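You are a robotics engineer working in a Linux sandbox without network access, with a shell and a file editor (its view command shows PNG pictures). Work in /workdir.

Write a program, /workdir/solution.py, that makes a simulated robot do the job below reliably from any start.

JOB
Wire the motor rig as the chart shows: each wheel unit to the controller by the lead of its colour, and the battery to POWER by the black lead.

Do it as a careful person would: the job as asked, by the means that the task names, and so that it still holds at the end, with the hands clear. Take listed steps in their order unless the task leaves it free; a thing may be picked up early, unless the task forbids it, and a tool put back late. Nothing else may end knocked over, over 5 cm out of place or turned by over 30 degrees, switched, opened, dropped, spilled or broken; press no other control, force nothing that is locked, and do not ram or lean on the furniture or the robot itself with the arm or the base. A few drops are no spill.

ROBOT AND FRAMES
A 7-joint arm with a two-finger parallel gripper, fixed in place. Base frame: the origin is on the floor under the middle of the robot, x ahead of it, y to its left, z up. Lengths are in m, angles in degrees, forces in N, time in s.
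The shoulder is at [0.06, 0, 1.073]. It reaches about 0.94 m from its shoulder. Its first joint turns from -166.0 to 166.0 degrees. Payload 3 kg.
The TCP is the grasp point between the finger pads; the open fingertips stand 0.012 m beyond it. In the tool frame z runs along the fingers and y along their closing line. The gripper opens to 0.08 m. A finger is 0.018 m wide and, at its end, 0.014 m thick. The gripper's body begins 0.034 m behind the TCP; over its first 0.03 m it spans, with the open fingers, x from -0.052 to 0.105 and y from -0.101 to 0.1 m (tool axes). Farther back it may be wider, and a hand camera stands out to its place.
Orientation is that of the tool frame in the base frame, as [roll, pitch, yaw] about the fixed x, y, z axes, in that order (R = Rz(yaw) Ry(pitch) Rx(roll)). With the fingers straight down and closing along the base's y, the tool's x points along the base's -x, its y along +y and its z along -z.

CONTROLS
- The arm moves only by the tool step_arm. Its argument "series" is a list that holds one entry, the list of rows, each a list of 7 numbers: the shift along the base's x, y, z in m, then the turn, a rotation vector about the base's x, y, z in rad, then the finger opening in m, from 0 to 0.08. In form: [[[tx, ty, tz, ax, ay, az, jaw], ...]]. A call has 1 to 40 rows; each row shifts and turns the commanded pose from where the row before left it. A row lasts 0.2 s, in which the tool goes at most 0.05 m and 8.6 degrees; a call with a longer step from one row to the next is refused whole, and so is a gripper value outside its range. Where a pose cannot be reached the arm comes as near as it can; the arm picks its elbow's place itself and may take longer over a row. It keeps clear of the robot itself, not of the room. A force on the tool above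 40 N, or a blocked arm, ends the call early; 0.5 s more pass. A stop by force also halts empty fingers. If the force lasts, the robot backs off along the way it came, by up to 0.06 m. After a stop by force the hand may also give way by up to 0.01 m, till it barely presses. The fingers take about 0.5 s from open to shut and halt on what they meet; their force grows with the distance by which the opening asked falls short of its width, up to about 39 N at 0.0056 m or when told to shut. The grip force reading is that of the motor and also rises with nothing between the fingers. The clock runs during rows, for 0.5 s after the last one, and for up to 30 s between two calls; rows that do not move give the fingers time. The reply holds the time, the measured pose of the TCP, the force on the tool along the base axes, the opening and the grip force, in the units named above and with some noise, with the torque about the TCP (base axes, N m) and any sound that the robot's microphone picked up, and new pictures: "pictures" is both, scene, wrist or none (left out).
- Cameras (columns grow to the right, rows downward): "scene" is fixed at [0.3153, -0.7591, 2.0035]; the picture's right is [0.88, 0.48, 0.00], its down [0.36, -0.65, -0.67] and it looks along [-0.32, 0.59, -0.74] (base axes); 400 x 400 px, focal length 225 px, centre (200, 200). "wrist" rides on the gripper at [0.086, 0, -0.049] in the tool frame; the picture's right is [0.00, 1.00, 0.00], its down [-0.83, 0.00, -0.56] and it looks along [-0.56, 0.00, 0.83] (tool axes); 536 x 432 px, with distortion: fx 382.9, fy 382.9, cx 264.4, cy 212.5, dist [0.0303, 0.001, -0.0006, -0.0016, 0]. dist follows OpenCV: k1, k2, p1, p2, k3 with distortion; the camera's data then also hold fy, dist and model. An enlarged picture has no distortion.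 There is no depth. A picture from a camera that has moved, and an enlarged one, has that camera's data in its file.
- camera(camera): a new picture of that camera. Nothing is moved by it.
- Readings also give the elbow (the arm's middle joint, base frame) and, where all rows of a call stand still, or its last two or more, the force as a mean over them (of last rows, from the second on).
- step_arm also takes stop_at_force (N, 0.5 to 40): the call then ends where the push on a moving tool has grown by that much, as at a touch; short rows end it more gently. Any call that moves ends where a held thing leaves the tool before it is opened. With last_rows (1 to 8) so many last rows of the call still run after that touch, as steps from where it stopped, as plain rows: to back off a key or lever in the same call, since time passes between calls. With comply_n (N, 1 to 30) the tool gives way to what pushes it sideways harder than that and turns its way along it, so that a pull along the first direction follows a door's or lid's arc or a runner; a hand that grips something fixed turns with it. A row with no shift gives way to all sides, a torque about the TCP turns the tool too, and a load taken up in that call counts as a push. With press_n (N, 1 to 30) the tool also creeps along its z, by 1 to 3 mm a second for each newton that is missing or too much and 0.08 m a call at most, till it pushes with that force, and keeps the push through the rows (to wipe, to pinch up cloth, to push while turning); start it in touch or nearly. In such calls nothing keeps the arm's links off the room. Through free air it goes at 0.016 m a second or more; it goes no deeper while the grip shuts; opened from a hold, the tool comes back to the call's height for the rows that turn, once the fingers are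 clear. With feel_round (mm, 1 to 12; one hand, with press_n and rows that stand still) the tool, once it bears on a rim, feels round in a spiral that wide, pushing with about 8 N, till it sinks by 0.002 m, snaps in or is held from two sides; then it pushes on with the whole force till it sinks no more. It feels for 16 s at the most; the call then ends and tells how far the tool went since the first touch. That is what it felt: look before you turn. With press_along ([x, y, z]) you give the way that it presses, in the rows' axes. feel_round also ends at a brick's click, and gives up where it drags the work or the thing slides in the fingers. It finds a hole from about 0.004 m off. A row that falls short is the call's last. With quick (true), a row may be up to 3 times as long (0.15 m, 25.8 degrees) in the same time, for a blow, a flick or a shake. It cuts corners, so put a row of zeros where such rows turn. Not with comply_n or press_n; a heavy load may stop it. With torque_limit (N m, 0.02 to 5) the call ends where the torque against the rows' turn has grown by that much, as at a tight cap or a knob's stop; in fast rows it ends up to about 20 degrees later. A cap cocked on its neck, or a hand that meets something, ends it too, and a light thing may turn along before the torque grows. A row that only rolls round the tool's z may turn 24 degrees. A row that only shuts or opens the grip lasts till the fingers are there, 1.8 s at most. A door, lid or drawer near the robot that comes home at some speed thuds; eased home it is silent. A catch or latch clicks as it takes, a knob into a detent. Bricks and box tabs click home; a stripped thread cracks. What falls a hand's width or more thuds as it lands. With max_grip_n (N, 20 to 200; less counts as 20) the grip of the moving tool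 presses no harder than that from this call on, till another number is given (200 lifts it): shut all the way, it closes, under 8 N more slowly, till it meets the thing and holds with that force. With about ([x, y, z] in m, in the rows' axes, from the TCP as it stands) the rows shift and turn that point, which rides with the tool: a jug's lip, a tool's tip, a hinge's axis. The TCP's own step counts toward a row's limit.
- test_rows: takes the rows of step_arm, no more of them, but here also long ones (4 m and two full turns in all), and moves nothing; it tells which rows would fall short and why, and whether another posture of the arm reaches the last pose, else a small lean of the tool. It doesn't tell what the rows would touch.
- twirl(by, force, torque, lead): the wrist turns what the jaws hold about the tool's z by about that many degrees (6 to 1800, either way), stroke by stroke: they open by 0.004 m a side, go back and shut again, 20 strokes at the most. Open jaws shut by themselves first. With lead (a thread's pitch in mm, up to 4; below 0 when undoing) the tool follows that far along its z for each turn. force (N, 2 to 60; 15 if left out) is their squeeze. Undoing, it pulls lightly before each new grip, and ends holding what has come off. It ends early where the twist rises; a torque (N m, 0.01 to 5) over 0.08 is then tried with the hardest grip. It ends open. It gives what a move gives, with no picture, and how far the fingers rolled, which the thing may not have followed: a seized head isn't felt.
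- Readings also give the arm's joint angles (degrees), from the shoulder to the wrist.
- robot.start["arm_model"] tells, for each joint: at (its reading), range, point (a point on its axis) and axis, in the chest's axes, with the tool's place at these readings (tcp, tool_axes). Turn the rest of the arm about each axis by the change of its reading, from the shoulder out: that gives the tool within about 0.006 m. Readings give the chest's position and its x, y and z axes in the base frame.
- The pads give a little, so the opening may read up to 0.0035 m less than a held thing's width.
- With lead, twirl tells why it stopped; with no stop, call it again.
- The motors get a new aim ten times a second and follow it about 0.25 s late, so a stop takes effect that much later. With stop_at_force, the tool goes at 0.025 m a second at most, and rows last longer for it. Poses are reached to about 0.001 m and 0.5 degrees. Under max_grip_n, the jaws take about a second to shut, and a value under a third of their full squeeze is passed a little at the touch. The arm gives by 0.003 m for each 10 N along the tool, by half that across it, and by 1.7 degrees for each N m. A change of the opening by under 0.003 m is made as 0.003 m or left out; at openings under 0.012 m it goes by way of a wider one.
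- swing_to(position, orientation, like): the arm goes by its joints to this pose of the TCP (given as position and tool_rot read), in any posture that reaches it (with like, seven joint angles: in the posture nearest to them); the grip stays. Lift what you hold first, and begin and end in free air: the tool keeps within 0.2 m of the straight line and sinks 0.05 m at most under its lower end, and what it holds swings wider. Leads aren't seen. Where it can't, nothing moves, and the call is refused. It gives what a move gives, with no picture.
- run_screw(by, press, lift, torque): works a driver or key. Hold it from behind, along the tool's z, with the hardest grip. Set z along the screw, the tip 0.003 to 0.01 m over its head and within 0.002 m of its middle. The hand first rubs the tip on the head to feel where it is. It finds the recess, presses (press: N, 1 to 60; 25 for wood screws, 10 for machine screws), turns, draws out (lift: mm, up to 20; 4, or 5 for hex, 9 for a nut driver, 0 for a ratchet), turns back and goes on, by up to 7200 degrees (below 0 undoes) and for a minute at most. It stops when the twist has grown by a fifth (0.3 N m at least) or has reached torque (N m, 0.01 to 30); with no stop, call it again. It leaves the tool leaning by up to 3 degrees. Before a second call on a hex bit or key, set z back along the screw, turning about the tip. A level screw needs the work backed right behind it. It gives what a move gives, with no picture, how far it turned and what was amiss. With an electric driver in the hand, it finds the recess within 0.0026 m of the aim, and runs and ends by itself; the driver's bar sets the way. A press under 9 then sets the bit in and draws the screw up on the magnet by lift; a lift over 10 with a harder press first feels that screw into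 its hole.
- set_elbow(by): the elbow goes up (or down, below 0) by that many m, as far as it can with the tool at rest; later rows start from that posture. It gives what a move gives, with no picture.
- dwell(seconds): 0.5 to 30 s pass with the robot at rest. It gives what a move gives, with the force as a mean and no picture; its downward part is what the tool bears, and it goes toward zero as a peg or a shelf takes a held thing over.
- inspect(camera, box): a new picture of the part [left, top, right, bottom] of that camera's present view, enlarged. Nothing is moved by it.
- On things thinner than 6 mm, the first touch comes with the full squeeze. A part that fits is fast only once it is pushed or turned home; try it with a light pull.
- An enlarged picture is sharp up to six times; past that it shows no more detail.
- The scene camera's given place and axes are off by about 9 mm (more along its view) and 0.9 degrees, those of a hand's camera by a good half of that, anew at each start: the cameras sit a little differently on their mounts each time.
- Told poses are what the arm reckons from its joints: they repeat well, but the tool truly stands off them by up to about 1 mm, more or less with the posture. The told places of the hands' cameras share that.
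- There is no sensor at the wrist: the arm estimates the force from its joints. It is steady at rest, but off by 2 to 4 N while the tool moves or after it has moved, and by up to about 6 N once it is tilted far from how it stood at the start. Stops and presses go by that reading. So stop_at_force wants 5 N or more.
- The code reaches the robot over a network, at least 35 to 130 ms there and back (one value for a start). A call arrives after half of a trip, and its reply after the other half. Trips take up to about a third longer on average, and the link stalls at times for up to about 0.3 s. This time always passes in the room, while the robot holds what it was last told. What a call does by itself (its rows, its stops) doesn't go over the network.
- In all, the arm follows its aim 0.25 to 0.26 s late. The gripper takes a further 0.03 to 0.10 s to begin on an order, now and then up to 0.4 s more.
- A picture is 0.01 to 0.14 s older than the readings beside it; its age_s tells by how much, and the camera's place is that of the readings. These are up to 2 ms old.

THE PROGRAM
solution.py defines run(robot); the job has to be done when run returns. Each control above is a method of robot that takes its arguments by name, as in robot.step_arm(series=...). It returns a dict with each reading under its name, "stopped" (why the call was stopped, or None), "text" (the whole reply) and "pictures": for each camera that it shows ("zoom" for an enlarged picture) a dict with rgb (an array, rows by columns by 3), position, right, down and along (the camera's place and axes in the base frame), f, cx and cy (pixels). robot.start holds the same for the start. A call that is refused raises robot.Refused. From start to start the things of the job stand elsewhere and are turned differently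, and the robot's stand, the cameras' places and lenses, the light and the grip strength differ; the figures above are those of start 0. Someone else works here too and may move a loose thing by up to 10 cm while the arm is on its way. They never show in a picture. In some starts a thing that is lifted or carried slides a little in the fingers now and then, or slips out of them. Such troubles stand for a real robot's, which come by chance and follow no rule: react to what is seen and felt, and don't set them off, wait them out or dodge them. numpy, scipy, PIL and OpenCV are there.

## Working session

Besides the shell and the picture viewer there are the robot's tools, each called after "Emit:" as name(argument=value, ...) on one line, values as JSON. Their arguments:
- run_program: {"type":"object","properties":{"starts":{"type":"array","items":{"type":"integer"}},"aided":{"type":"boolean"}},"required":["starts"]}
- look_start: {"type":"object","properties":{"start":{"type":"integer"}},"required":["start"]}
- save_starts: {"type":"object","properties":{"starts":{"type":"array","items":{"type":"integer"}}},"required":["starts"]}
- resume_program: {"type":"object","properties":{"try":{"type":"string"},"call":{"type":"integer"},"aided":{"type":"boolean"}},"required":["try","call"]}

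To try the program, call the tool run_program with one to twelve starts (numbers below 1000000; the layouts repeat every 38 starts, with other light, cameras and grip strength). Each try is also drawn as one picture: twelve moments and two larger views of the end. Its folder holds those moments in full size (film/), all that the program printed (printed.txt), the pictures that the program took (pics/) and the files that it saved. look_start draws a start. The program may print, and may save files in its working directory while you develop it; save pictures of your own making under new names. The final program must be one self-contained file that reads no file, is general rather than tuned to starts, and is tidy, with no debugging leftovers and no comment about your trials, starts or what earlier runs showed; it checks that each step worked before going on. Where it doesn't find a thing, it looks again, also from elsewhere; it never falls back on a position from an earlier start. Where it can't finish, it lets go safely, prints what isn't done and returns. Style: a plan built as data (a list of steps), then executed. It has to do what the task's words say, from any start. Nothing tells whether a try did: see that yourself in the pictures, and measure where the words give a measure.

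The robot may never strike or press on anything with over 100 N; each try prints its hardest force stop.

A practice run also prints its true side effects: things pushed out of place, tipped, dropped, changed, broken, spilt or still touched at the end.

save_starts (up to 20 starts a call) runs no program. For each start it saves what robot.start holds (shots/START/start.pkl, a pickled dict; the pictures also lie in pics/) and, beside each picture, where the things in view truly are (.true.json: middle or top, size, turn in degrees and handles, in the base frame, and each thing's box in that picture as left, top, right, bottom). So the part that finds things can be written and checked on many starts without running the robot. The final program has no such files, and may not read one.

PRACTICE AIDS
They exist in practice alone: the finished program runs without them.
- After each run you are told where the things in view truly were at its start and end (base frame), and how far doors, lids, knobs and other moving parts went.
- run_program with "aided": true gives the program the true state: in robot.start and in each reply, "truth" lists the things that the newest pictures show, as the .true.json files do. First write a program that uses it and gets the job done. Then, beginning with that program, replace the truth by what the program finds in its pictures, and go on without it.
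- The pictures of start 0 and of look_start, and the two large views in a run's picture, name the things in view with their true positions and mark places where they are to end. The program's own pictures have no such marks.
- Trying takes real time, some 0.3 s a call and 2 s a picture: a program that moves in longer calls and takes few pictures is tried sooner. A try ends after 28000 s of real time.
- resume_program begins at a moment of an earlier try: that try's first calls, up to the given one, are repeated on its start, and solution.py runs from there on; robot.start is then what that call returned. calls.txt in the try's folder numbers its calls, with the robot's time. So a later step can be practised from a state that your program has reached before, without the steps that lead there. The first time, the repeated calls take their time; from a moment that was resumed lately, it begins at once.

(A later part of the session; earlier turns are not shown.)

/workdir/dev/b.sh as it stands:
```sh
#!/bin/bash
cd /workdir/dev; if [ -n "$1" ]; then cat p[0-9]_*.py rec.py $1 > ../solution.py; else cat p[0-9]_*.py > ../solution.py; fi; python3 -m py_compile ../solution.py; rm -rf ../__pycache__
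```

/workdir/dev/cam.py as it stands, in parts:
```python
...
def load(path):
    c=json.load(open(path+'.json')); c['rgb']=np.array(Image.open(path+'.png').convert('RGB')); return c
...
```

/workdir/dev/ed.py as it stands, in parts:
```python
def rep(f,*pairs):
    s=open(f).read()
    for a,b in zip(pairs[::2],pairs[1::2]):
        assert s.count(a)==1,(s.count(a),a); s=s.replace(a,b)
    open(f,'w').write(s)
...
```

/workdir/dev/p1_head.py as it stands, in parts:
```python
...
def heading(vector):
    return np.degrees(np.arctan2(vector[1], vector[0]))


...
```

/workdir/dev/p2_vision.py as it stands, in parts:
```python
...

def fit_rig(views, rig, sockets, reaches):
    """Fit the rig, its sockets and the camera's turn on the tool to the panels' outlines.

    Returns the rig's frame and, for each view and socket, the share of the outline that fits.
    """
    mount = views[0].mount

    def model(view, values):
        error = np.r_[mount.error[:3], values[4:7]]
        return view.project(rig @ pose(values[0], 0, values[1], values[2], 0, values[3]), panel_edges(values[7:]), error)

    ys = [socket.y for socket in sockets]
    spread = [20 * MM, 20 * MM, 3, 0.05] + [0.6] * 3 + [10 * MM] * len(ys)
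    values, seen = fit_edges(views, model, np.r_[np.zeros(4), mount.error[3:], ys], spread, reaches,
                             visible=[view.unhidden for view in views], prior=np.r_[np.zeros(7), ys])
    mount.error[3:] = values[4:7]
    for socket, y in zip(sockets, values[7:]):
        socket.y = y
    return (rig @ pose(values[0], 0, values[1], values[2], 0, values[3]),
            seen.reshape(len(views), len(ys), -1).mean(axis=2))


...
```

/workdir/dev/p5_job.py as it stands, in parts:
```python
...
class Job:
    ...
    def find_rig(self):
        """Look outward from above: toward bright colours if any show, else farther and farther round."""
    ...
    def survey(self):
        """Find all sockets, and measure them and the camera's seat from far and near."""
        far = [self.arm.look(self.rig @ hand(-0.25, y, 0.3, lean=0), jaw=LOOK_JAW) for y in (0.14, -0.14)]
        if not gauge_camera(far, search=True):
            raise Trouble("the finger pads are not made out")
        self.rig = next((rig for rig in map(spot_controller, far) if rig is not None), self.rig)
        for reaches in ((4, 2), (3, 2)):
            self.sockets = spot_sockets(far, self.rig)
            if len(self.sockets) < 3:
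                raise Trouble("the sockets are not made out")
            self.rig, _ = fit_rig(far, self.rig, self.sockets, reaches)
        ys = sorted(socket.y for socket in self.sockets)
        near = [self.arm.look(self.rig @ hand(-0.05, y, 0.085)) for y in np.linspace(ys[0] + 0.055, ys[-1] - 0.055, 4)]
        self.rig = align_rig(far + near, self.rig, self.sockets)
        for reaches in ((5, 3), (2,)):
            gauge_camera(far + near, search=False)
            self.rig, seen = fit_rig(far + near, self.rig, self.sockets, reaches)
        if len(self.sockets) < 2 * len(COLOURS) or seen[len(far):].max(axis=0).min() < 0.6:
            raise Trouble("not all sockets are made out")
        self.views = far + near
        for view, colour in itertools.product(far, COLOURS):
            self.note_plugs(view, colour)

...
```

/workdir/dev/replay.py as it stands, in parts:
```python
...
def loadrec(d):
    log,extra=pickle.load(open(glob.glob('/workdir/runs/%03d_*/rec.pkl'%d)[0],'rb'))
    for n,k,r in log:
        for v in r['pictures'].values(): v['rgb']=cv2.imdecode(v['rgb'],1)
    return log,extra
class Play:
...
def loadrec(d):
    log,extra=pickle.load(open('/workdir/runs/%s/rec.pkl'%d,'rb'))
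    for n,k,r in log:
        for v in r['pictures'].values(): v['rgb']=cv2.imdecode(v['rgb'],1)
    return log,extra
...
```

```bash
cd /workdir/dev; for f in rec.py ed.py replay.py t1.py e2.py e3.py stops.py mont.py; do echo "#### $f"; cat $f; done; ls /workdir/runs
```

```text
#### rec.py

# ======== development only
import pickle, time
np.set_printoptions(suppress=True, linewidth=170, precision=2)
class Rec:
    def __init__(s, robot):
        s._r=robot; s.start=robot.start; s.Refused=robot.Refused; s.log=[]; s.truth=robot.start.get('truth',[]); s._add('start',{},robot.start)
    def _add(s,name,kw,r):
        q=dict(r); q['pictures']={k:{**v,'rgb':cv2.imencode('.png',np.asarray(v['rgb']))[1]} for k,v in (r.get('pictures') or {}).items()}
        if r.get('truth') and q['pictures']: s.truth=r['truth']
        s.log.append((name,kw,q))
    def __getattr__(s,name):
        def call(**kw):
            r=getattr(s._r,name)(**kw); s._add(name,kw,r); return r
        return call
    def save(s,extra=None): pickle.dump((s.log,extra),open('rec.pkl','wb'))
def tplugs(rec,job,colour):
    out=[]
    for t in rec.truth:
        if 'plug' in t['name'] and colour in t['name']:
            out.append(np.r_[apply(inverse(job.rig),t['centre'])*1000,(t['yaw']+90-heading(job.rig[:3,0])+180)%360-180,90-t['tilt']].round(1))
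    return out
def pl(p): return '(%.1f %.1f yaw %.0f%s s%.2f)'%(p.x*1000,p.y*1000,p.yaw,' EDGE' if p.on_edge else '',p.score)
#### ed.py
def rep(f,*pairs):
    s=open(f).read()
    for a,b in zip(pairs[::2],pairs[1::2]):
        assert s.count(a)==1,(s.count(a),a); s=s.replace(a,b)
    open(f,'w').write(s)
def between(f,a,b,new):
    s=open(f).read(); i=s.index(a); j=s.index(b,i+1) if b else len(s); open(f,'w').write(s[:i]+new+s[j:])
#### replay.py
import pickle,sys,glob
exec(''.join(open('/workdir/dev/'+f).read() for f in sorted(f.split('/')[-1] for f in glob.glob('/workdir/dev/p[0-9]_*.py')))+open('/workdir/dev/rec.py').read())
def loadrec(d):
    log,extra=pickle.load(open(glob.glob('/workdir/runs/%03d_*/rec.pkl'%d)[0],'rb'))
    for n,k,r in log:
        for v in r['pictures'].values(): v['rgb']=cv2.imdecode(v['rgb'],1)
    return log,extra
class Play:
    def __init__(s,log): s.log=log; s.i=0; s.start=log[0][2]; s.Refused=KeyError
    def __getattr__(s,n):
        def call(**kw):
            s.i+=1; return s.log[s.i][2]
        return call
def loadrec(d):
    log,extra=pickle.load(open('/workdir/runs/%s/rec.pkl'%d,'rb'))
    for n,k,r in log:
        for v in r['pictures'].values(): v['rgb']=cv2.imdecode(v['rgb'],1)
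    return log,extra
def draw(im,edges,col=(255,255,0)):
    for e in edges:
        if np.abs(e).max()<3000: cv2.line(im,tuple((e[0]*16).round().astype(int)),tuple((e[1]*16).round().astype(int)),col,1,cv2.LINE_AA,4)
def sheet(ims,cols,out='/workdir/pics/m.png',scale=1):
    h=max(i.shape[0] for i in ims); w=max(i.shape[1] for i in ims); W=np.zeros((h*((len(ims)+cols-1)//cols),w*cols,3),np.uint8)
    for k,i in enumerate(ims): W[k//cols*h:k//cols*h+i.shape[0],k%cols*w:k%cols*w+i.shape[1]]=i
    if scale!=1: W=cv2.resize(W,None,fx=scale,fy=scale,interpolation=cv2.INTER_AREA)
    cv2.imwrite(out,W[...,::-1])
def txt(im,s,y=14): cv2.putText(im,s,(3,y),0,0.45,(255,255,0),1,cv2.LINE_AA)
#### t1.py
exec(open('/workdir/dev/replay.py').read())
ims=[]
for d in sys.argv[1:]:
    log,_=loadrec(d); job=Job(Play(log)); V=[]; lk=job.arm.look
    job.arm.look=lambda *a,**k:(V.append(lk(*a,**k)),V[-1])[1]
    try: job.find_rig(); job.survey()
    except Trouble as e: print(e)
    print(d,'rig',job.rig[:3,3]*1000,round(heading(job.rig[:3,0]),2),'mount',job.arm.mount.error*[1e3,1e3,1e3,1,1,1],np.array([s.y*1000 for s in job.sockets]))
    for v in [V[i] for i in (1,2,3,5)]:
        im=v.rgb.astype(np.uint8).copy(); im[...,2]=np.where(v.mask('black')>0,160,im[...,2]); draw(im,v.project(job.rig,panel_edges([s.y for s in job.sockets]))); draw(im,v.project(v.tool,finger_edges(v.jaw))); ims.append(im)
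sheet(ims,4,scale=0.85)
#### e2.py
def run(robot):
    rec=Rec(robot); job=Job(rec); arm=job.arm; out=open('log.txt','w')
    def say(*a): print(*a,file=out,flush=True)
    U=np.array([1e3,1e3,1e3,1,1,1])
    try:
        job.find_rig(); job.survey(); rig=job.rig
        say('rig',rig[:3,3]*1000,round(heading(rig[:3,0]),2),'mount',arm.mount.error*U)
        for c,k in (('red',0),('red',1),('black',0),('green',0)):
            old=sorted(job.plugs[c][:2],key=lambda p:-p.y)[k]; s=sorted([s for s in job.sockets if s.colour==c],key=lambda s:-s.y)[k]
            v=arm.look(rig@old.frame@hand(-0.01,0,0.075),jaw=LOOK_JAW)
            p=min(spot_plugs(v,rig,c),key=old.distance); say(c,pl(old),pl(p),*tplugs(rec,job,c))
            g=rig@p.frame@hand(-0.001,0,0.0075)
            arm.move(raised(g,0.018),jaw=p.section[0]+0.012); arm.move(g,step=0.005,stop_at_force=8)
            hold=np.r_[(inverse(arm.tool@inverse(hand(0,0,0)))@rig@p.frame)[:3,3]*[1,0,1],0,0,0]; say(' guess',hold*U)
            def meas(tag):
                nonlocal hold
                hold,seen=job.measure_hold(c,hold); P=inverse(rig)@arm.last_view.tool@hold_frame(*hold)
                say(' ',tag,hold*U,''.join(map(str,seen*1)),'centre',apply(P,[-0.0005,0,0])*1000,round(np.degrees(-P[2,0]),1),min(tplugs(rec,job,c)+[np.zeros(5)],key=lambda t:np.linalg.norm(t[:3]-P[:3,3]*1000)))
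            arm.look(jaw=0.0); meas('shut')
            S=rig@pose(0,s.y,0); tip=pose(BODY_LENGTH/2+PIN_LENGTH[c])
            at=lambda x,y=0,z=0: S@pose(x*MM,y*MM,z*MM)@inverse(hold_frame(*hold)@tip)
            def st(tag): 
                P=inverse(S)@arm.tool@hold_frame(*hold)@tip; say('   ',tag,P[:3,3]*1000,Rotation.from_matrix(P[:3,:3]).as_rotvec(degrees=True),'F',(arm.force@rig[:3,:3]).round(1),'STOP' if arm.reading['stopped'] else '',arm.reading.get('heard',''))
            arm.look(raised(g,0.045),at(-25,0,8),at(-10,0,7)); meas('pre')
            for x in (-6,-4,-2): arm.move(at(x),step=0.004); st(x)
            arm.sounds=''; tr=arm.track
            def keep(e): arm.aim=e
            arm.track=keep
            for x in (0,1.5,3,4.5,6,7.5,9,10.5,12,13.5,15):
                arm.move(at(x),step=0.001,rest=2); st(x)
                if arm.sounds or -arm.force@rig[:3,0]>20: break
            arm.track=tr
            arm.look(); meas('end'); st('end')
            arm.grip(p.section[0]+0.008); st('open'); arm.move(raised(arm.aim,0.05))
    finally: rec.save()
#### e3.py
def run(robot):
    rec=Rec(robot); job=Job(rec); arm=job.arm
    try:
        job.find_rig(); job.survey(); rig=job.rig
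        print('rig',rig[:3,3]*1000,round(heading(rig[:3,0]),2))
        for y,z,yaw,lean,x0 in ((0,-0.025,0,10,-0.05),(0,-0.021,0,10,-0.05),(0,-0.017,0,10,-0.05),(0,-0.021,0,0,-0.05),(-0.175,-0.008,0,10,-0.05),(-0.175,0.0,0,0,-0.05),(-0.26,-0.022,0,18,-0.05),(-0.36,-0.024,-20,10,-0.09),(-0.35,-0.024,-45,10,-0.11),(-0.21,-0.024,20,10,-0.08),(-0.22,-0.024,45,10,-0.11)):
            a=rig@hand(x0,y,z,yaw,lean)
            arm.move(raised(arm.aim,0.05),raised(a,0.07),raised(a,0.01),jaw=0.015,rest=1); ok=arm.move(a,step=0.002,stop_at_force=6)
            r=arm.move(rig@hand(-0.013,y,z,yaw,lean),step=0.0016,stop_at_force=6) if ok else None
            print((y,z,yaw,lean),ok,r,(inverse(rig)@arm.tool)[:3,3]*1000)
            if (y,z) in ((-0.175,0.0),(-0.21,-0.024)):
                p=rec.start['pictures']['scene']; d=arm.tool[:3,3]+[0,0,0.04]-p['position']; u,v=(np.array([d@p['right'],d@p['down']])/(d@p['along'])*p['f']+200).astype(int).tolist()
                rec.inspect(camera='scene',box=[u-33,v-33,u+33,v+33])
            arm.move(a)
    finally: rec.save()
#### stops.py
exec(open('/workdir/dev/replay.py').read())
log,ex=loadrec(sys.argv[1]); rig=pose(.5557,.5853,.7797,45.1) if ex is None else ex['rig']
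def line(i):
    n,k,r=log[i]
    if 'position' not in r: return print(i,n)
    T=inverse(rig)@pose(*r['position'],*r['tool_rot'][::-1])
    print(i,n,{a:b for a,b in k.items() if a!='series'},len(k.get('series',[[]])[0]),(T[:3,3]*1000).round(1),'yaw %.1f lean %.1f'%(heading(-T[:3,0]),r['tool_rot'][1]),'F',(r['contact_force']@rig[:3,:3]).round(1),r['gripper_width'],r['time_s'],(r['stopped'] or '')[:110],r.get('heard',''))
if len(sys.argv)>2:
    for i in range(int(sys.argv[2]),int(sys.argv[3])+1): line(i)
else:
    for i,(n,k,r) in enumerate(log):
        if r.get('stopped'): line(i-1); line(i)
#### mont.py
import sys
from PIL import Image, ImageDraw
def mont(out,files,cols=3,w=536,h=434):
    rows=(len(files)+cols-1)//cols
    W=Image.new('RGB',(w*cols,h*rows))
    for i,f in enumerate(files):
        im=Image.open(f).convert('RGB'); s=min(w/im.width,h/im.height)
        if abs(s-1)>0.01: im=im.resize((int(im.width*s),int(im.height*s)),Image.LANCZOS)
        ImageDraw.Draw(im).text((3,3),f.replace('runs/','').replace('/pics',''),fill=(255,255,0))
        W.paste(im,((i%cols)*w,(i//cols)*h))
    W.save(out)
if __name__=='__main__':
    mont(sys.argv[1],sys.argv[3:],int(sys.argv[2]))
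002_start1
003_start0
004_start0
005_start0
006_start0
007_start0
008_start0
008_start10
008_start14
009_start0
010_start10
```

```bash
cd /workdir/dev; cat > t2.py <<'E'
exec(open('/workdir/dev/replay.py').read())
_f=fit_rig
def fit_rig(*a):
    r=_f(*a); global SEEN; SEEN=r[1]; return r
for d in sys.argv[1:]:
    log,_=loadrec(d); job=Job(Play(log))
    try: job.find_rig(); job.survey()
    except Trouble as e: print(e)
    print([(s.colour,s.unit,round(s.y*1000,1)) for s in job.sockets]); print(SEEN)
E
python3 t2.py 010_start10 008_start14; python3 t1.py 010_start10
```

```text
not all sockets are made out
[('red', 'controller', np.float64(66.9)), ('red', 'wheel unit', np.float64(172.6)), ('green', 'controller', np.float64(20.8)), ('green', 'wheel unit', np.float64(-179.0)), ('blue', 'controller', np.float64(-25.2)), ('blue', 'wheel unit', np.float64(273.3)), ('black', 'controller', np.float64(-71.6)), ('black', 'battery', np.float64(-286.7))]
[[0.5  1.   0.5  0.38 0.5  1.   0.5  0.  ]
 [0.5  0.38 1.   1.   1.   0.   1.   0.5 ]
 [0.   0.   0.   0.62 0.   0.   0.   0.38]
 [0.   0.   0.5  0.5  0.62 0.   0.75 0.  ]
 [0.88 0.25 0.75 0.   1.   0.   0.12 0.  ]
 [0.   0.88 0.   0.   0.   0.75 0.   0.  ]]
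[('red', 'controller', np.float64(68.1)), ('red', 'wheel unit', np.float64(173.9)), ('green', 'controller', np.float64(22.1)), ('green', 'wheel unit', np.float64(-175.9)), ('blue', 'controller', np.float64(-23.8)), ('blue', 'wheel unit', np.float64(273.9)), ('black', 'controller', np.float64(-69.8)), ('black', 'battery', np.float64(-286.1))]
[[1.   1.   1.   0.5  1.   1.   1.   0.  ]
 [1.   0.62 1.   1.   1.   0.   1.   1.  ]
 [0.   0.   0.   1.   0.   0.   0.   1.  ]
 [0.12 0.   1.   1.   1.   0.   1.   0.  ]
 [1.   1.   1.   0.   1.   0.   0.38 0.  ]
 [0.   1.   0.   0.   0.   1.   0.   0.  ]]
not all sockets are made out
010_start10 rig [482.73 583.5  767.24] 44.59 mount [-6.76  0.81 11.46  0.25  1.81  0.49] [  66.87  172.58   20.75 -178.98  -25.2   273.26  -71.64 -286.74]
```

View /workdir/pics/m.png

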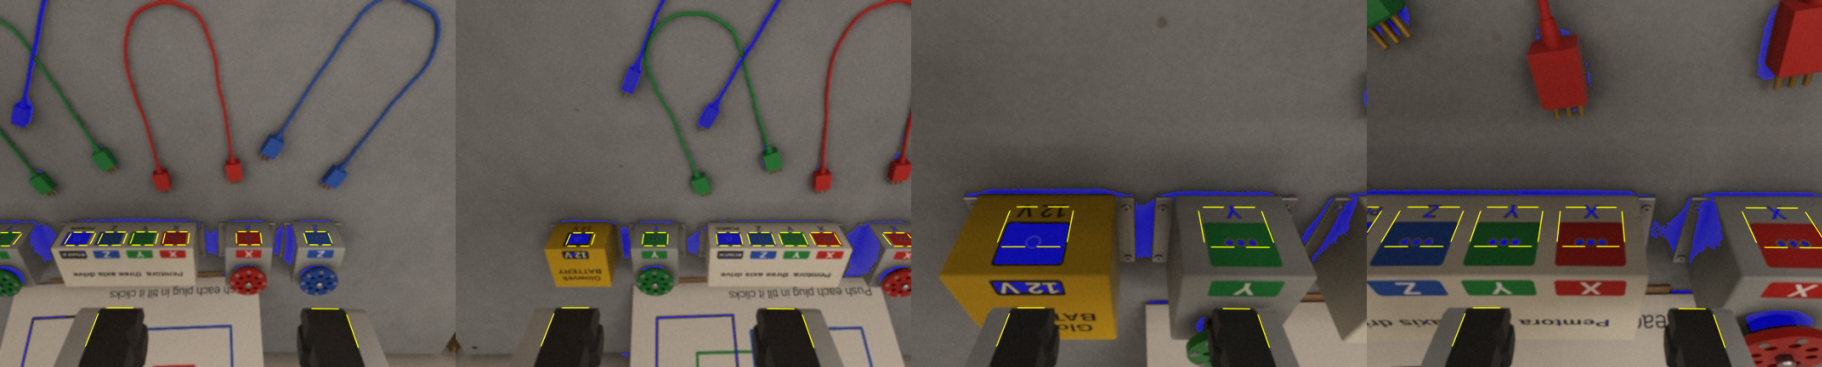

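```bash
cd /workdir/dev; cat > t2.py <<'E'
exec(open('/workdir/dev/replay.py').read())
_f=fit_rig; _a=align_rig; _s=spot_controller
def show(t,r): print(t,r[:3,3]*1000,round(heading(r[:3,0]),2),job.arm.mount.error*[1e3,1e3,1e3,1,1,1])
def fit_rig(*a,**k):
    r=_f(*a,**k); global SEEN; SEEN=r[1]; show('fit %d %.2f'%(len(a[0]),r[1].mean()),r[0]); return r
def align_rig(*a):
    r=_a(*a); show('align',r); return r
def spot_controller(*a):
    r=_s(*a)
    if r is not None: show('spot',r)
    return r
for d in sys.argv[1:]:
    log,_=loadrec(d); job=Job(Play(log)); print(d)
    try: job.find_rig(); job.survey()
    except Trouble as e: print(e)
E
python3 t2.py 010_start10 008_start10 008_start14 009_start0; grep -i -m3 "controller" /workdir/runs/010_start10/*.txt | cut -c1-300; python3 - <<'E'
import json,glob
f=glob.glob('/workdir/shots/10/pics/*scene*.true.json')[0]
for t in json.load(open(f)) if isinstance(json.load(open(f)),list) else json.load(open(f))['things']: print(t)
E
```

```text
010_start10
spot [484.07 586.75 783.22] 44.81 [-6.89  1.06 11.12  0.    0.    0.  ]
spot [486.94 587.57 779.76] 44.54 [-6.9   0.99 11.1   0.    0.    0.  ]
fit 2 0.81 [477.87 578.64 772.93] 44.93 [-6.9   0.99 11.1   0.12  2.07  0.33]
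fit 2 0.81 [477.81 578.59 772.86] 44.94 [-6.9   0.99 11.1   0.12  2.08  0.34]
align [479.22 580.   769.86] 44.94 [-6.9   0.99 11.1   0.12  2.08  0.34]
fit 6 0.36 [482.65 583.42 767.11] 44.61 [-6.72  0.82 11.51  0.22  1.82  0.43]
fit 6 0.37 [482.73 583.5  767.24] 44.59 [-6.76  0.81 11.46  0.25  1.81  0.49]
not all sockets are made out
008_start10
spot [481.39 587.07 784.48] 44.78 [-5.97  3.35 10.42  0.    0.    0.  ]
spot [485.87 587.08 781.07] 45.06 [-6.84  0.75 10.88  0.    0.    0.  ]
fit 2 0.83 [477.76 578.95 774.96] 44.89 [-6.84  0.75 10.88  0.16  1.93  0.27]
fit 2 0.83 [477.7  578.89 774.91] 44.89 [-6.84  0.75 10.88  0.16  1.95  0.28]
align [474.86 576.06 782.91] 44.89 [-6.84  0.75 10.88  0.16  1.95  0.28]
fit 6 0.49 [484.45 585.61 779.78] 44.95 [-6.74  0.79 11.44  0.16  0.23  0.28]
fit 6 0.50 [484.55 585.72 780.17] 44.96 [-6.96  0.79 11.09  0.16  0.24  0.28]
not all sockets are made out
008_start14
spot [554.54 584.66 780.68] 45.3 [0.67 0.75 1.69 0.   0.   0.  ]
spot [555.65 585.48 780.99] 45.37 [0.74 0.86 1.78 0.   0.   0.  ]
fit 2 0.82 [555.56 585.39 779.48] 45.03 [ 0.74  0.86  1.78  0.31  0.02 -0.06]
fit 2 0.82 [555.55 585.37 779.47] 45.03 [ 0.74  0.86  1.78  0.31  0.02 -0.06]
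align [554.84 584.67 780.47] 45.03 [ 0.74  0.86  1.78  0.31  0.02 -0.06]
fit 6 0.53 [555.73 585.56 780.37] 45.08 [ 0.79  0.92  1.88  0.25 -0.12 -0.1 ]
fit 6 0.53 [555.72 585.55 780.39] 45.08 [ 0.8   0.92  1.87  0.25 -0.12 -0.1 ]
009_start0
spot [557.21 586.92 781.29] 45.4 [ 0.61  7.07 -1.96  0.    0.    0.  ]
spot [556.62 586.22 781.78] 45.21 [ 0.72  6.75 -2.04  0.    0.    0.  ]
fit 2 0.84 [552.32 581.89 775.44] 45.11 [ 0.72  6.75 -2.04  0.09  1.08 -0.22]
fit 2 0.84 [552.27 581.84 775.38] 45.11 [ 0.72  6.75 -2.04  0.08  1.09 -0.22]
align [552.27 581.84 779.38] 45.11 [ 0.72  6.75 -2.04  0.08  1.09 -0.22]
fit 6 0.53 [555.81 585.39 779.62] 45.17 [ 0.58  6.72 -2.09  0.06  0.16 -0.22]
fit 6 0.53 [555.72 585.3  779.65] 45.17 [ 0.69  6.72 -2.16  0.06  0.16 -0.22]
{'name': 'red motor lead', 'centre': [0.277, 0.498, 0.743], 'corners': [[0.379, 0.552, 0.747], [0.298, 0.611, 0.747], [0.206, 0.465, 0.742], [0.258, 0.421, 0.742]], 'top_z': 0.747, 'box': [78, 210, 108, 225]}
{'name': 'red motor plug', 'centre': [0.391, 0.568, 0.747], 'size': [0.02, 0.014, 0.045], 'yaw': -36.0, 'tilt': 90, 'foot_top_z': [0.74, 0.754]}
{'name': 'green motor lead', 'centre': [0.418, 0.36, 0.743], 'corners': [[0.504, 0.436, 0.747], [0.411, 0.475, 0.747], [0.361, 0.313, 0.742], [0.427, 0.283, 0.742]], 'top_z': 0.747}
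{'name': 'green motor plug', 'centre': [0.419, 0.494, 0.747], 'size': [0.02, 0.014, 0.045], 'yaw': -22.0, 'tilt': 90, 'foot_top_z': [0.74, 0.754]}
{'name': 'green motor plug', 'centre': [0.511, 0.455, 0.747], 'size': [0.02, 0.014, 0.045], 'yaw': -22.0, 'tilt': 90, 'foot_top_z': [0.74, 0.754]}
{'name': 'blue motor lead', 'centre': [0.117, 0.648, 0.743], 'corners': [[0.201, 0.726, 0.747], [0.039, 0.659, 0.742], [0.063, 0.591, 0.742], [0.231, 0.631, 0.747]], 'top_z': 0.747, 'box': [61, 231, 90, 256]}
{'name': 'black power lead', 'centre': [0.335, 0.303, 0.742], 'corners': [[0.417, 0.383, 0.748], [0.262, 0.316, 0.739], [0.284, 0.246, 0.734], [0.45, 0.287, 0.747]], 'top_z': 0.748, 'box': [106, 191, 132, 211]}
{'name': 'black power plug', 'centre': [0.436, 0.389, 0.747], 'size': [0.014, 0.014, 0.046], 'yaw': -73.0, 'tilt': 89, 'foot_top_z': [0.74, 0.755]}
{'name': 'black power plug', 'centre': [0.469, 0.294, 0.747], 'size': [0.014, 0.014, 0.046], 'yaw': -70.0, 'tilt': 90, 'foot_top_z': [0.74, 0.754]}
```

```bash
cd /workdir/dev; python3 - <<'E'
from ed import *
rep('p2_vision.py','def fit_rig(views, rig, sockets, reaches):','def fit_rig(views, rig, sockets, reaches, camera_play):',
 '+ [0.6] * 3 +','+ [camera_play] * 3 +')
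rep('p5_job.py','fit_rig(far, self.rig, self.sockets, reaches)','fit_rig(far, self.rig, self.sockets, reaches, camera_play=0.01)',
 'fit_rig(far + near, self.rig, self.sockets, reaches)','fit_rig(far + near, self.rig, self.sockets, reaches, camera_play=0.5)')
E
python3 t2.py 010_start10 008_start10 008_start14 009_start0; bash b.sh e3.py
```

```text
010_start10
spot [484.07 586.75 783.22] 44.81 [-6.89  1.06 11.12  0.    0.    0.  ]
spot [486.94 587.57 779.76] 44.54 [-6.9   0.99 11.1   0.    0.    0.  ]
fit 2 0.81 [485.51 586.16 781.47] 44.93 [-6.9   0.99 11.1  -0.01  0.    0.01]
fit 2 0.81 [485.5  586.16 781.47] 44.97 [-6.9   0.99 11.1  -0.01  0.    0.01]
align [486.21 586.87 779.47] 44.97 [-6.9   0.99 11.1  -0.01  0.    0.01]
fit 6 0.50 [484.67 585.33 780.3 ] 45.07 [-6.98  0.87 11.08  0.01  0.26  0.29]
fit 6 0.50 [484.65 585.31 780.24] 45.07 [-6.95  0.84 11.14  0.01  0.26  0.29]
008_start10
spot [481.39 587.07 784.48] 44.78 [-5.97  3.35 10.42  0.    0.    0.  ]
spot [485.87 587.08 781.07] 45.06 [-6.84  0.75 10.88  0.    0.    0.  ]
fit 2 0.83 [485.2  586.4  781.42] 45.0 [-6.84  0.75 10.88  0.    0.    0.  ]
fit 2 0.83 [485.2  586.4  781.42] 45.04 [-6.84  0.75 10.88  0.    0.    0.  ]
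align [485.9  587.11 779.42] 45.04 [-6.84  0.75 10.88  0.    0.    0.  ]
fit 6 0.49 [484.55 585.76 780.21] 44.99 [-6.98  0.84 11.03  0.15  0.24  0.28]
fit 6 0.50 [484.53 585.74 780.17] 44.97 [-6.96  0.79 11.09  0.16  0.24  0.28]
not all sockets are made out
008_start14
spot [554.54 584.66 780.68] 45.3 [0.67 0.75 1.69 0.   0.   0.  ]
spot [555.65 585.48 780.99] 45.37 [0.74 0.86 1.78 0.   0.   0.  ]
fit 2 0.82 [555.62 585.45 779.54] 45.03 [ 0.74  0.86  1.78  0.33  0.   -0.  ]
fit 2 0.82 [555.62 585.45 779.54] 45.02 [ 0.74  0.86  1.78  0.33  0.   -0.  ]
align [554.91 584.74 780.54] 45.02 [ 0.74  0.86  1.78  0.33  0.   -0.  ]
fit 6 0.53 [555.73 585.56 780.38] 45.08 [ 0.79  0.93  1.88  0.25 -0.12 -0.1 ]
fit 6 0.53 [555.72 585.55 780.39] 45.08 [ 0.8   0.92  1.87  0.25 -0.12 -0.1 ]
009_start0
spot [557.21 586.92 781.29] 45.4 [ 0.61  7.07 -1.96  0.    0.    0.  ]
spot [556.62 586.22 781.78] 45.21 [ 0.72  6.75 -2.04  0.    0.    0.  ]
fit 2 0.84 [556.4  586.   780.02] 45.18 [ 0.72  6.75 -2.04  0.    0.   -0.27]
fit 2 0.84 [556.4  586.   780.01] 45.19 [ 0.72  6.75 -2.04  0.    0.   -0.27]
align [556.4  586.   779.01] 45.19 [ 0.72  6.75 -2.04  0.    0.   -0.27]
fit 6 0.53 [555.69 585.29 779.67] 45.17 [ 0.72  6.71 -2.18  0.06  0.16 -0.22]
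fit 6 0.53 [555.72 585.31 779.65] 45.18 [ 0.68  6.72 -2.16  0.06  0.16 -0.22]
```

Emit:
run_program(starts=[10], aided=true)

```text
start 10: the program ran to its end; ended at 137 s after 53 calls; force stops 0; side effects: none; picture: runs/011_start10/film.png
truly, at the start (base frame, m): red motor lead middle [0.277, 0.498, 0.743]; red motor plug middle [0.391, 0.568, 0.747], turned -36.0 degrees; green motor lead middle [0.418, 0.36, 0.743]; green motor plug middle [0.419, 0.494, 0.747], turned -22.0 degrees; green motor plug middle [0.511, 0.455, 0.747], turned -22.0 degrees; blue motor lead middle [0.117, 0.648, 0.743]; black power lead middle [0.335, 0.303, 0.742]; black power plug middle [0.436, 0.389, 0.747], turned -73.0 degrees; black power plug middle [0.469, 0.294, 0.747], turned -70.0 degrees
truly, at the end (base frame, m): red motor lead middle [0.277, 0.498, 0.743]; red motor plug middle [0.391, 0.568, 0.747], turned -36.0 degrees; green motor lead middle [0.418, 0.36, 0.743]; green motor plug middle [0.419, 0.494, 0.747], turned -22.0 degrees; green motor plug middle [0.511, 0.455, 0.747], turned -22.0 degrees; blue motor lead middle [0.117, 0.648, 0.743]; black power lead middle [0.335, 0.303, 0.742]; black power plug middle [0.436, 0.389, 0.747], turned -73.0 degrees; black power plug middle [0.469, 0.294, 0.747], turned -70.0 degrees; wiring chart middle [0.651, 0.739, 0.873], turned -42.0 degrees
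rig [484.81 585.35 780.13] 44.99
(0, -0.025, 0, 10) True True [-12.91   0.24 -25.44]
(0, -0.021, 0, 10) True True [-11.71  -0.25 -21.13]
(0, -0.017, 0, 10) True True [-12.21  -0.46 -17.43]
(0, -0.021, 0, 0) True False [-17.93  -0.25 -20.93]
(-0.175, -0.008, 0, 10) True True [ -12.11 -175.32   -8.31]
(-0.175, 0.0, 0, 0) True True [ -12.46 -174.54   -0.61]
(-0.26, -0.022, 0, 18) True True [ -12.09 -259.62  -21.84]
(-0.36, -0.024, -20, 10) True False [ -40.93 -359.47  -24.47]
(-0.35, -0.024, -45, 10) True False [ -73.81 -350.21  -23.78]
(-0.21, -0.024, 20, 10) True False [ -40.74 -209.92  -24.58]
(-0.22, -0.024, 45, 10) True False [ -74.18 -219.75  -24.17]
```

```bash
cd /workdir; head -50 runs/009_start0/log.txt | cut -c1-170; python3 - <<'E'
import json,glob,numpy as np
for k in range(20):
    T={}
    for f in glob.glob('/workdir/shots/%d/pics/*.true.json'%k):
        d=json.load(open(f)); d=d if isinstance(d,list) else d['things']
        for t in d: T[(t['name'],tuple(t.get('centre',[0])))]=t
    if k==0: print([n for n,_ in T])
E
```

```text
rig [555.72 585.3  779.65] 45.17 mount [ 0.69  6.72 -2.16  0.06  0.16 -0.22]
red (-99.0 132.2 yaw 9 s0.89) (-98.5 132.2 yaw 7 s0.96) [-98.6 131.4 -32.8   6.8   0. ] [-94.   34.5 -32.7  -3.2   0. ]
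 guess [ 0.74 -0.   -7.84  0.    0.    0.  ]
  shut [ 0.25  0.03 -7.77 -0.27 -0.06  0.06] 1111111111 centre [-99.11 132.5  -32.73] -0.1 [-98.6 131.4 -32.8   6.8   0. ]
  pre [ 0.36  0.02 -7.8  -0.51 -0.05  0.07] 1111111111 centre [-31.97 175.44   7.22] -0.2 [-31.3 174.3   7.2  -0.2   0. ]
    -6 [-5.31 -0.37 -0.02] [ 0.12 -0.21 -0.11] F [ 0.3  0.4 -0.7]  
    -4 [-3.46 -0.51  0.72] [ 0.12 -0.31 -0.11] F [0.2 0.4 0.2]  
    -2 [-1.64 -0.56  0.18] [ 0.12 -0.21 -0.21] F [ 0.5  1.5 -0.2]  
    0 [-0.01 -0.45  0.48] [ 0.12 -0.21 -0.11] F [-0.1  0.5 -0.2]  
    1.5 [ 0.98 -0.32  0.68] [ 0.12 -0.21 -0.11] F [-2.2  1.4 -0.1]  
    3 [ 2.18 -0.25  0.38] [ 0.12 -0.21 -0.11] F [-3.3  1.4  0.1]  
    4.5 [ 2.78 -0.24  0.37] [ 0.03  0.09 -0.22] F [-7.5  0.1  1.6]  
    6 [ 3.77 -0.06  0.47] [ 0.03  0.09 -0.12] F [-9.4  0.6  0.7]  
    7.5 [ 4.32 -0.06  0.43] [ 0.03  0.19 -0.12] F [-12.1  -0.4   0.7]  
    9 [ 5.15 -0.21  0.29] [ 0.03  0.29 -0.12] F [-14.7  -0.8   1.6]  
    10.5 [ 8.22 -0.15  0.07] [ 0.03  0.09 -0.12] F [-9.   0.2  1.2]  snap
  end [ 0.34  0.   -7.8  -0.5  -0.05  0.03] 1111111111 centre [-14.21 175.25   0.49] 0.1 [-14.3 174.3   0.2  -0.2   0. ]
    end [ 8.2  -0.17  0.06] [-0.02  0.1  -0.12] F [-8.8  0.2  1.5]  
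    open [ 8.16 -0.08  0.14] [ 0.08 -0.1  -0.11] F [-1.1  0.2  0.2]  
red (-93.7 34.9 yaw -0 s0.94) (-93.3 35.0 yaw -3 s0.96) [-14.3 174.3   0.2  -0.2   0. ] [-94.   34.5 -32.7  -3.2   0. ]
 guess [ 1.37  0.   -6.82  0.    0.    0.  ]
  shut [ 1.3   0.01 -6.34 -0.2  -0.05  0.02] 1111111111 centre [-94.25  34.95 -32.39] -0.1 [-94.   34.5 -32.7  -3.2   0. ]
  pre [ 1.2   0.03 -6.21  0.12 -0.02  0.06] 1111111111 centre [-32.55  69.69   7.24] 0.4 [-32.3  69.    7.3  -0.2   0. ]
    -6 [-6.76 -0.38 -0.19] [-0.08  0.42 -0.01] F [0.3 1.3 0.9]  
    -4 [-3.94 -0.07  0.65] [-0.28 -0.18 -0.05] F [ 0.   0.3 -0.1]  
    -2 [-2.46  0.14  0.01] [-0.28 -0.08 -0.05] F [-0.6  1.  -0.6]  
    0 [-0.49 -0.43 -0.09] [-0.28 -0.08 -0.05] F [-0.8  0.9  0.4]  
    1.5 [ 0.86 -0.37  0.51] [-0.28 -0.08 -0.05] F [-3.3  0.9  0.4]  
    3 [ 2.13 -0.27  0.51] [-0.28 -0.08 -0.15] F [-5.7 -0.6  1.7]  
    4.5 [ 2.4  -0.27  0.47] [-0.28  0.02 -0.15] F [-8.5 -0.8  2.6]  
    6 [ 3.32 -0.2   0.37] [-0.28  0.02 -0.15] F [-8.6 -0.9  2.6]  
    7.5 [ 4.02 -0.2   0.33] [-0.28  0.12 -0.15] F [-11.1  -1.5   2.8]  
    9 [ 4.57 -0.31  0.39] [-0.28  0.22 -0.05] F [-13.   -1.6   3.1]  
    10.5 [ 8.19 -0.15  0.43] [-0.28  0.12 -0.15] F [-7.1 -0.8  1.9]  snap
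  end [ 1.54 -0.01 -6.41 -0.41 -0.03  0.  ] 1111111111 centre [-14.14  69.08   0.28] -0.4 [-14.   68.9   0.3  -0.2   0. ]
    end [ 8.53 -0.19  0.44] [-0.34 -0.41 -0.16] F [-7.1 -0.8  2.1]  
    open [ 8.53 -0.17  0.54] [-0.24 -0.41 -0.14] F [0.7 0.3 0.5]  
black (-50.0 -179.3 yaw -9 s0.92) (-49.6 -179.2 yaw -9 s0.95) [ -50.1 -179.9  -32.5   -9.2    0. ] [ -65.9 -278.8  -32.4   -9.2    0. ]
 guess [ 0.85 -0.   -8.19  0.    0.    0.  ]
  shut [-0.03  0.01 -6.72 -0.85 -0.05  0.02] 1111111111 centre [ -50.92 -178.34  -31.97] -1.0 [ -50.8 -179.2  -32.5   -8.2    0. ]
  pre [ 0.15  0.   -6.86  0.08  0.02 -0.13] 1111111111 centre [-33.47 -68.06   6.49] 0.8 [-33.5 -68.9   6.4  -0.2   1. ]
    -6 [-6.06  0.58 -0.36] [ 0.12 -0.02 -0.  ] F [0.  0.3 1. ]  
    -4 [-3.94 -0.42 -0.26] [ 0.12 -0.02 -0.  ] F [ 0.6  0.2 -0. ]  
    -2 [-1.89  0.39 -0.56] [ 0.12 -0.02  0.1 ] F [-0.6  1.2 -0.6]  
    0 [-0.11 -0.11  0.48] [ 0.12 -0.12  0.1 ] F [-1.3  1.5  0.3]  
    1.5 [ 0.58 -0.15  0.54] [ 0.12 -0.02 -0.  ] F [-3.6  1.1  1.7]  
    3 [2.21 0.06 0.34] [ 0.12 -0.02 -0.  ] F [-5.5  0.6  3.6]  
    4.5 [2.48 0.06 0.4 ] [ 0.12  0.08 -0.  ] F [-6.8  0.7  3.2]  
    6 [ 3.54 -0.26  0.21] [0.12 0.08 0.1 ] F [-7.5  0.8  4.8]  
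    7.5 [ 4.25 -0.26  0.21] [0.12 0.08 0.1 ] F [-10.    2.4   4.7]  
['red motor lead', 'red motor plug', 'red motor plug', 'green motor lead', 'green motor plug', 'green motor plug', 'blue motor lead', 'blue motor plug', 'blue motor plug', 'black power lead', 'black power plug', 'black power plug']
```

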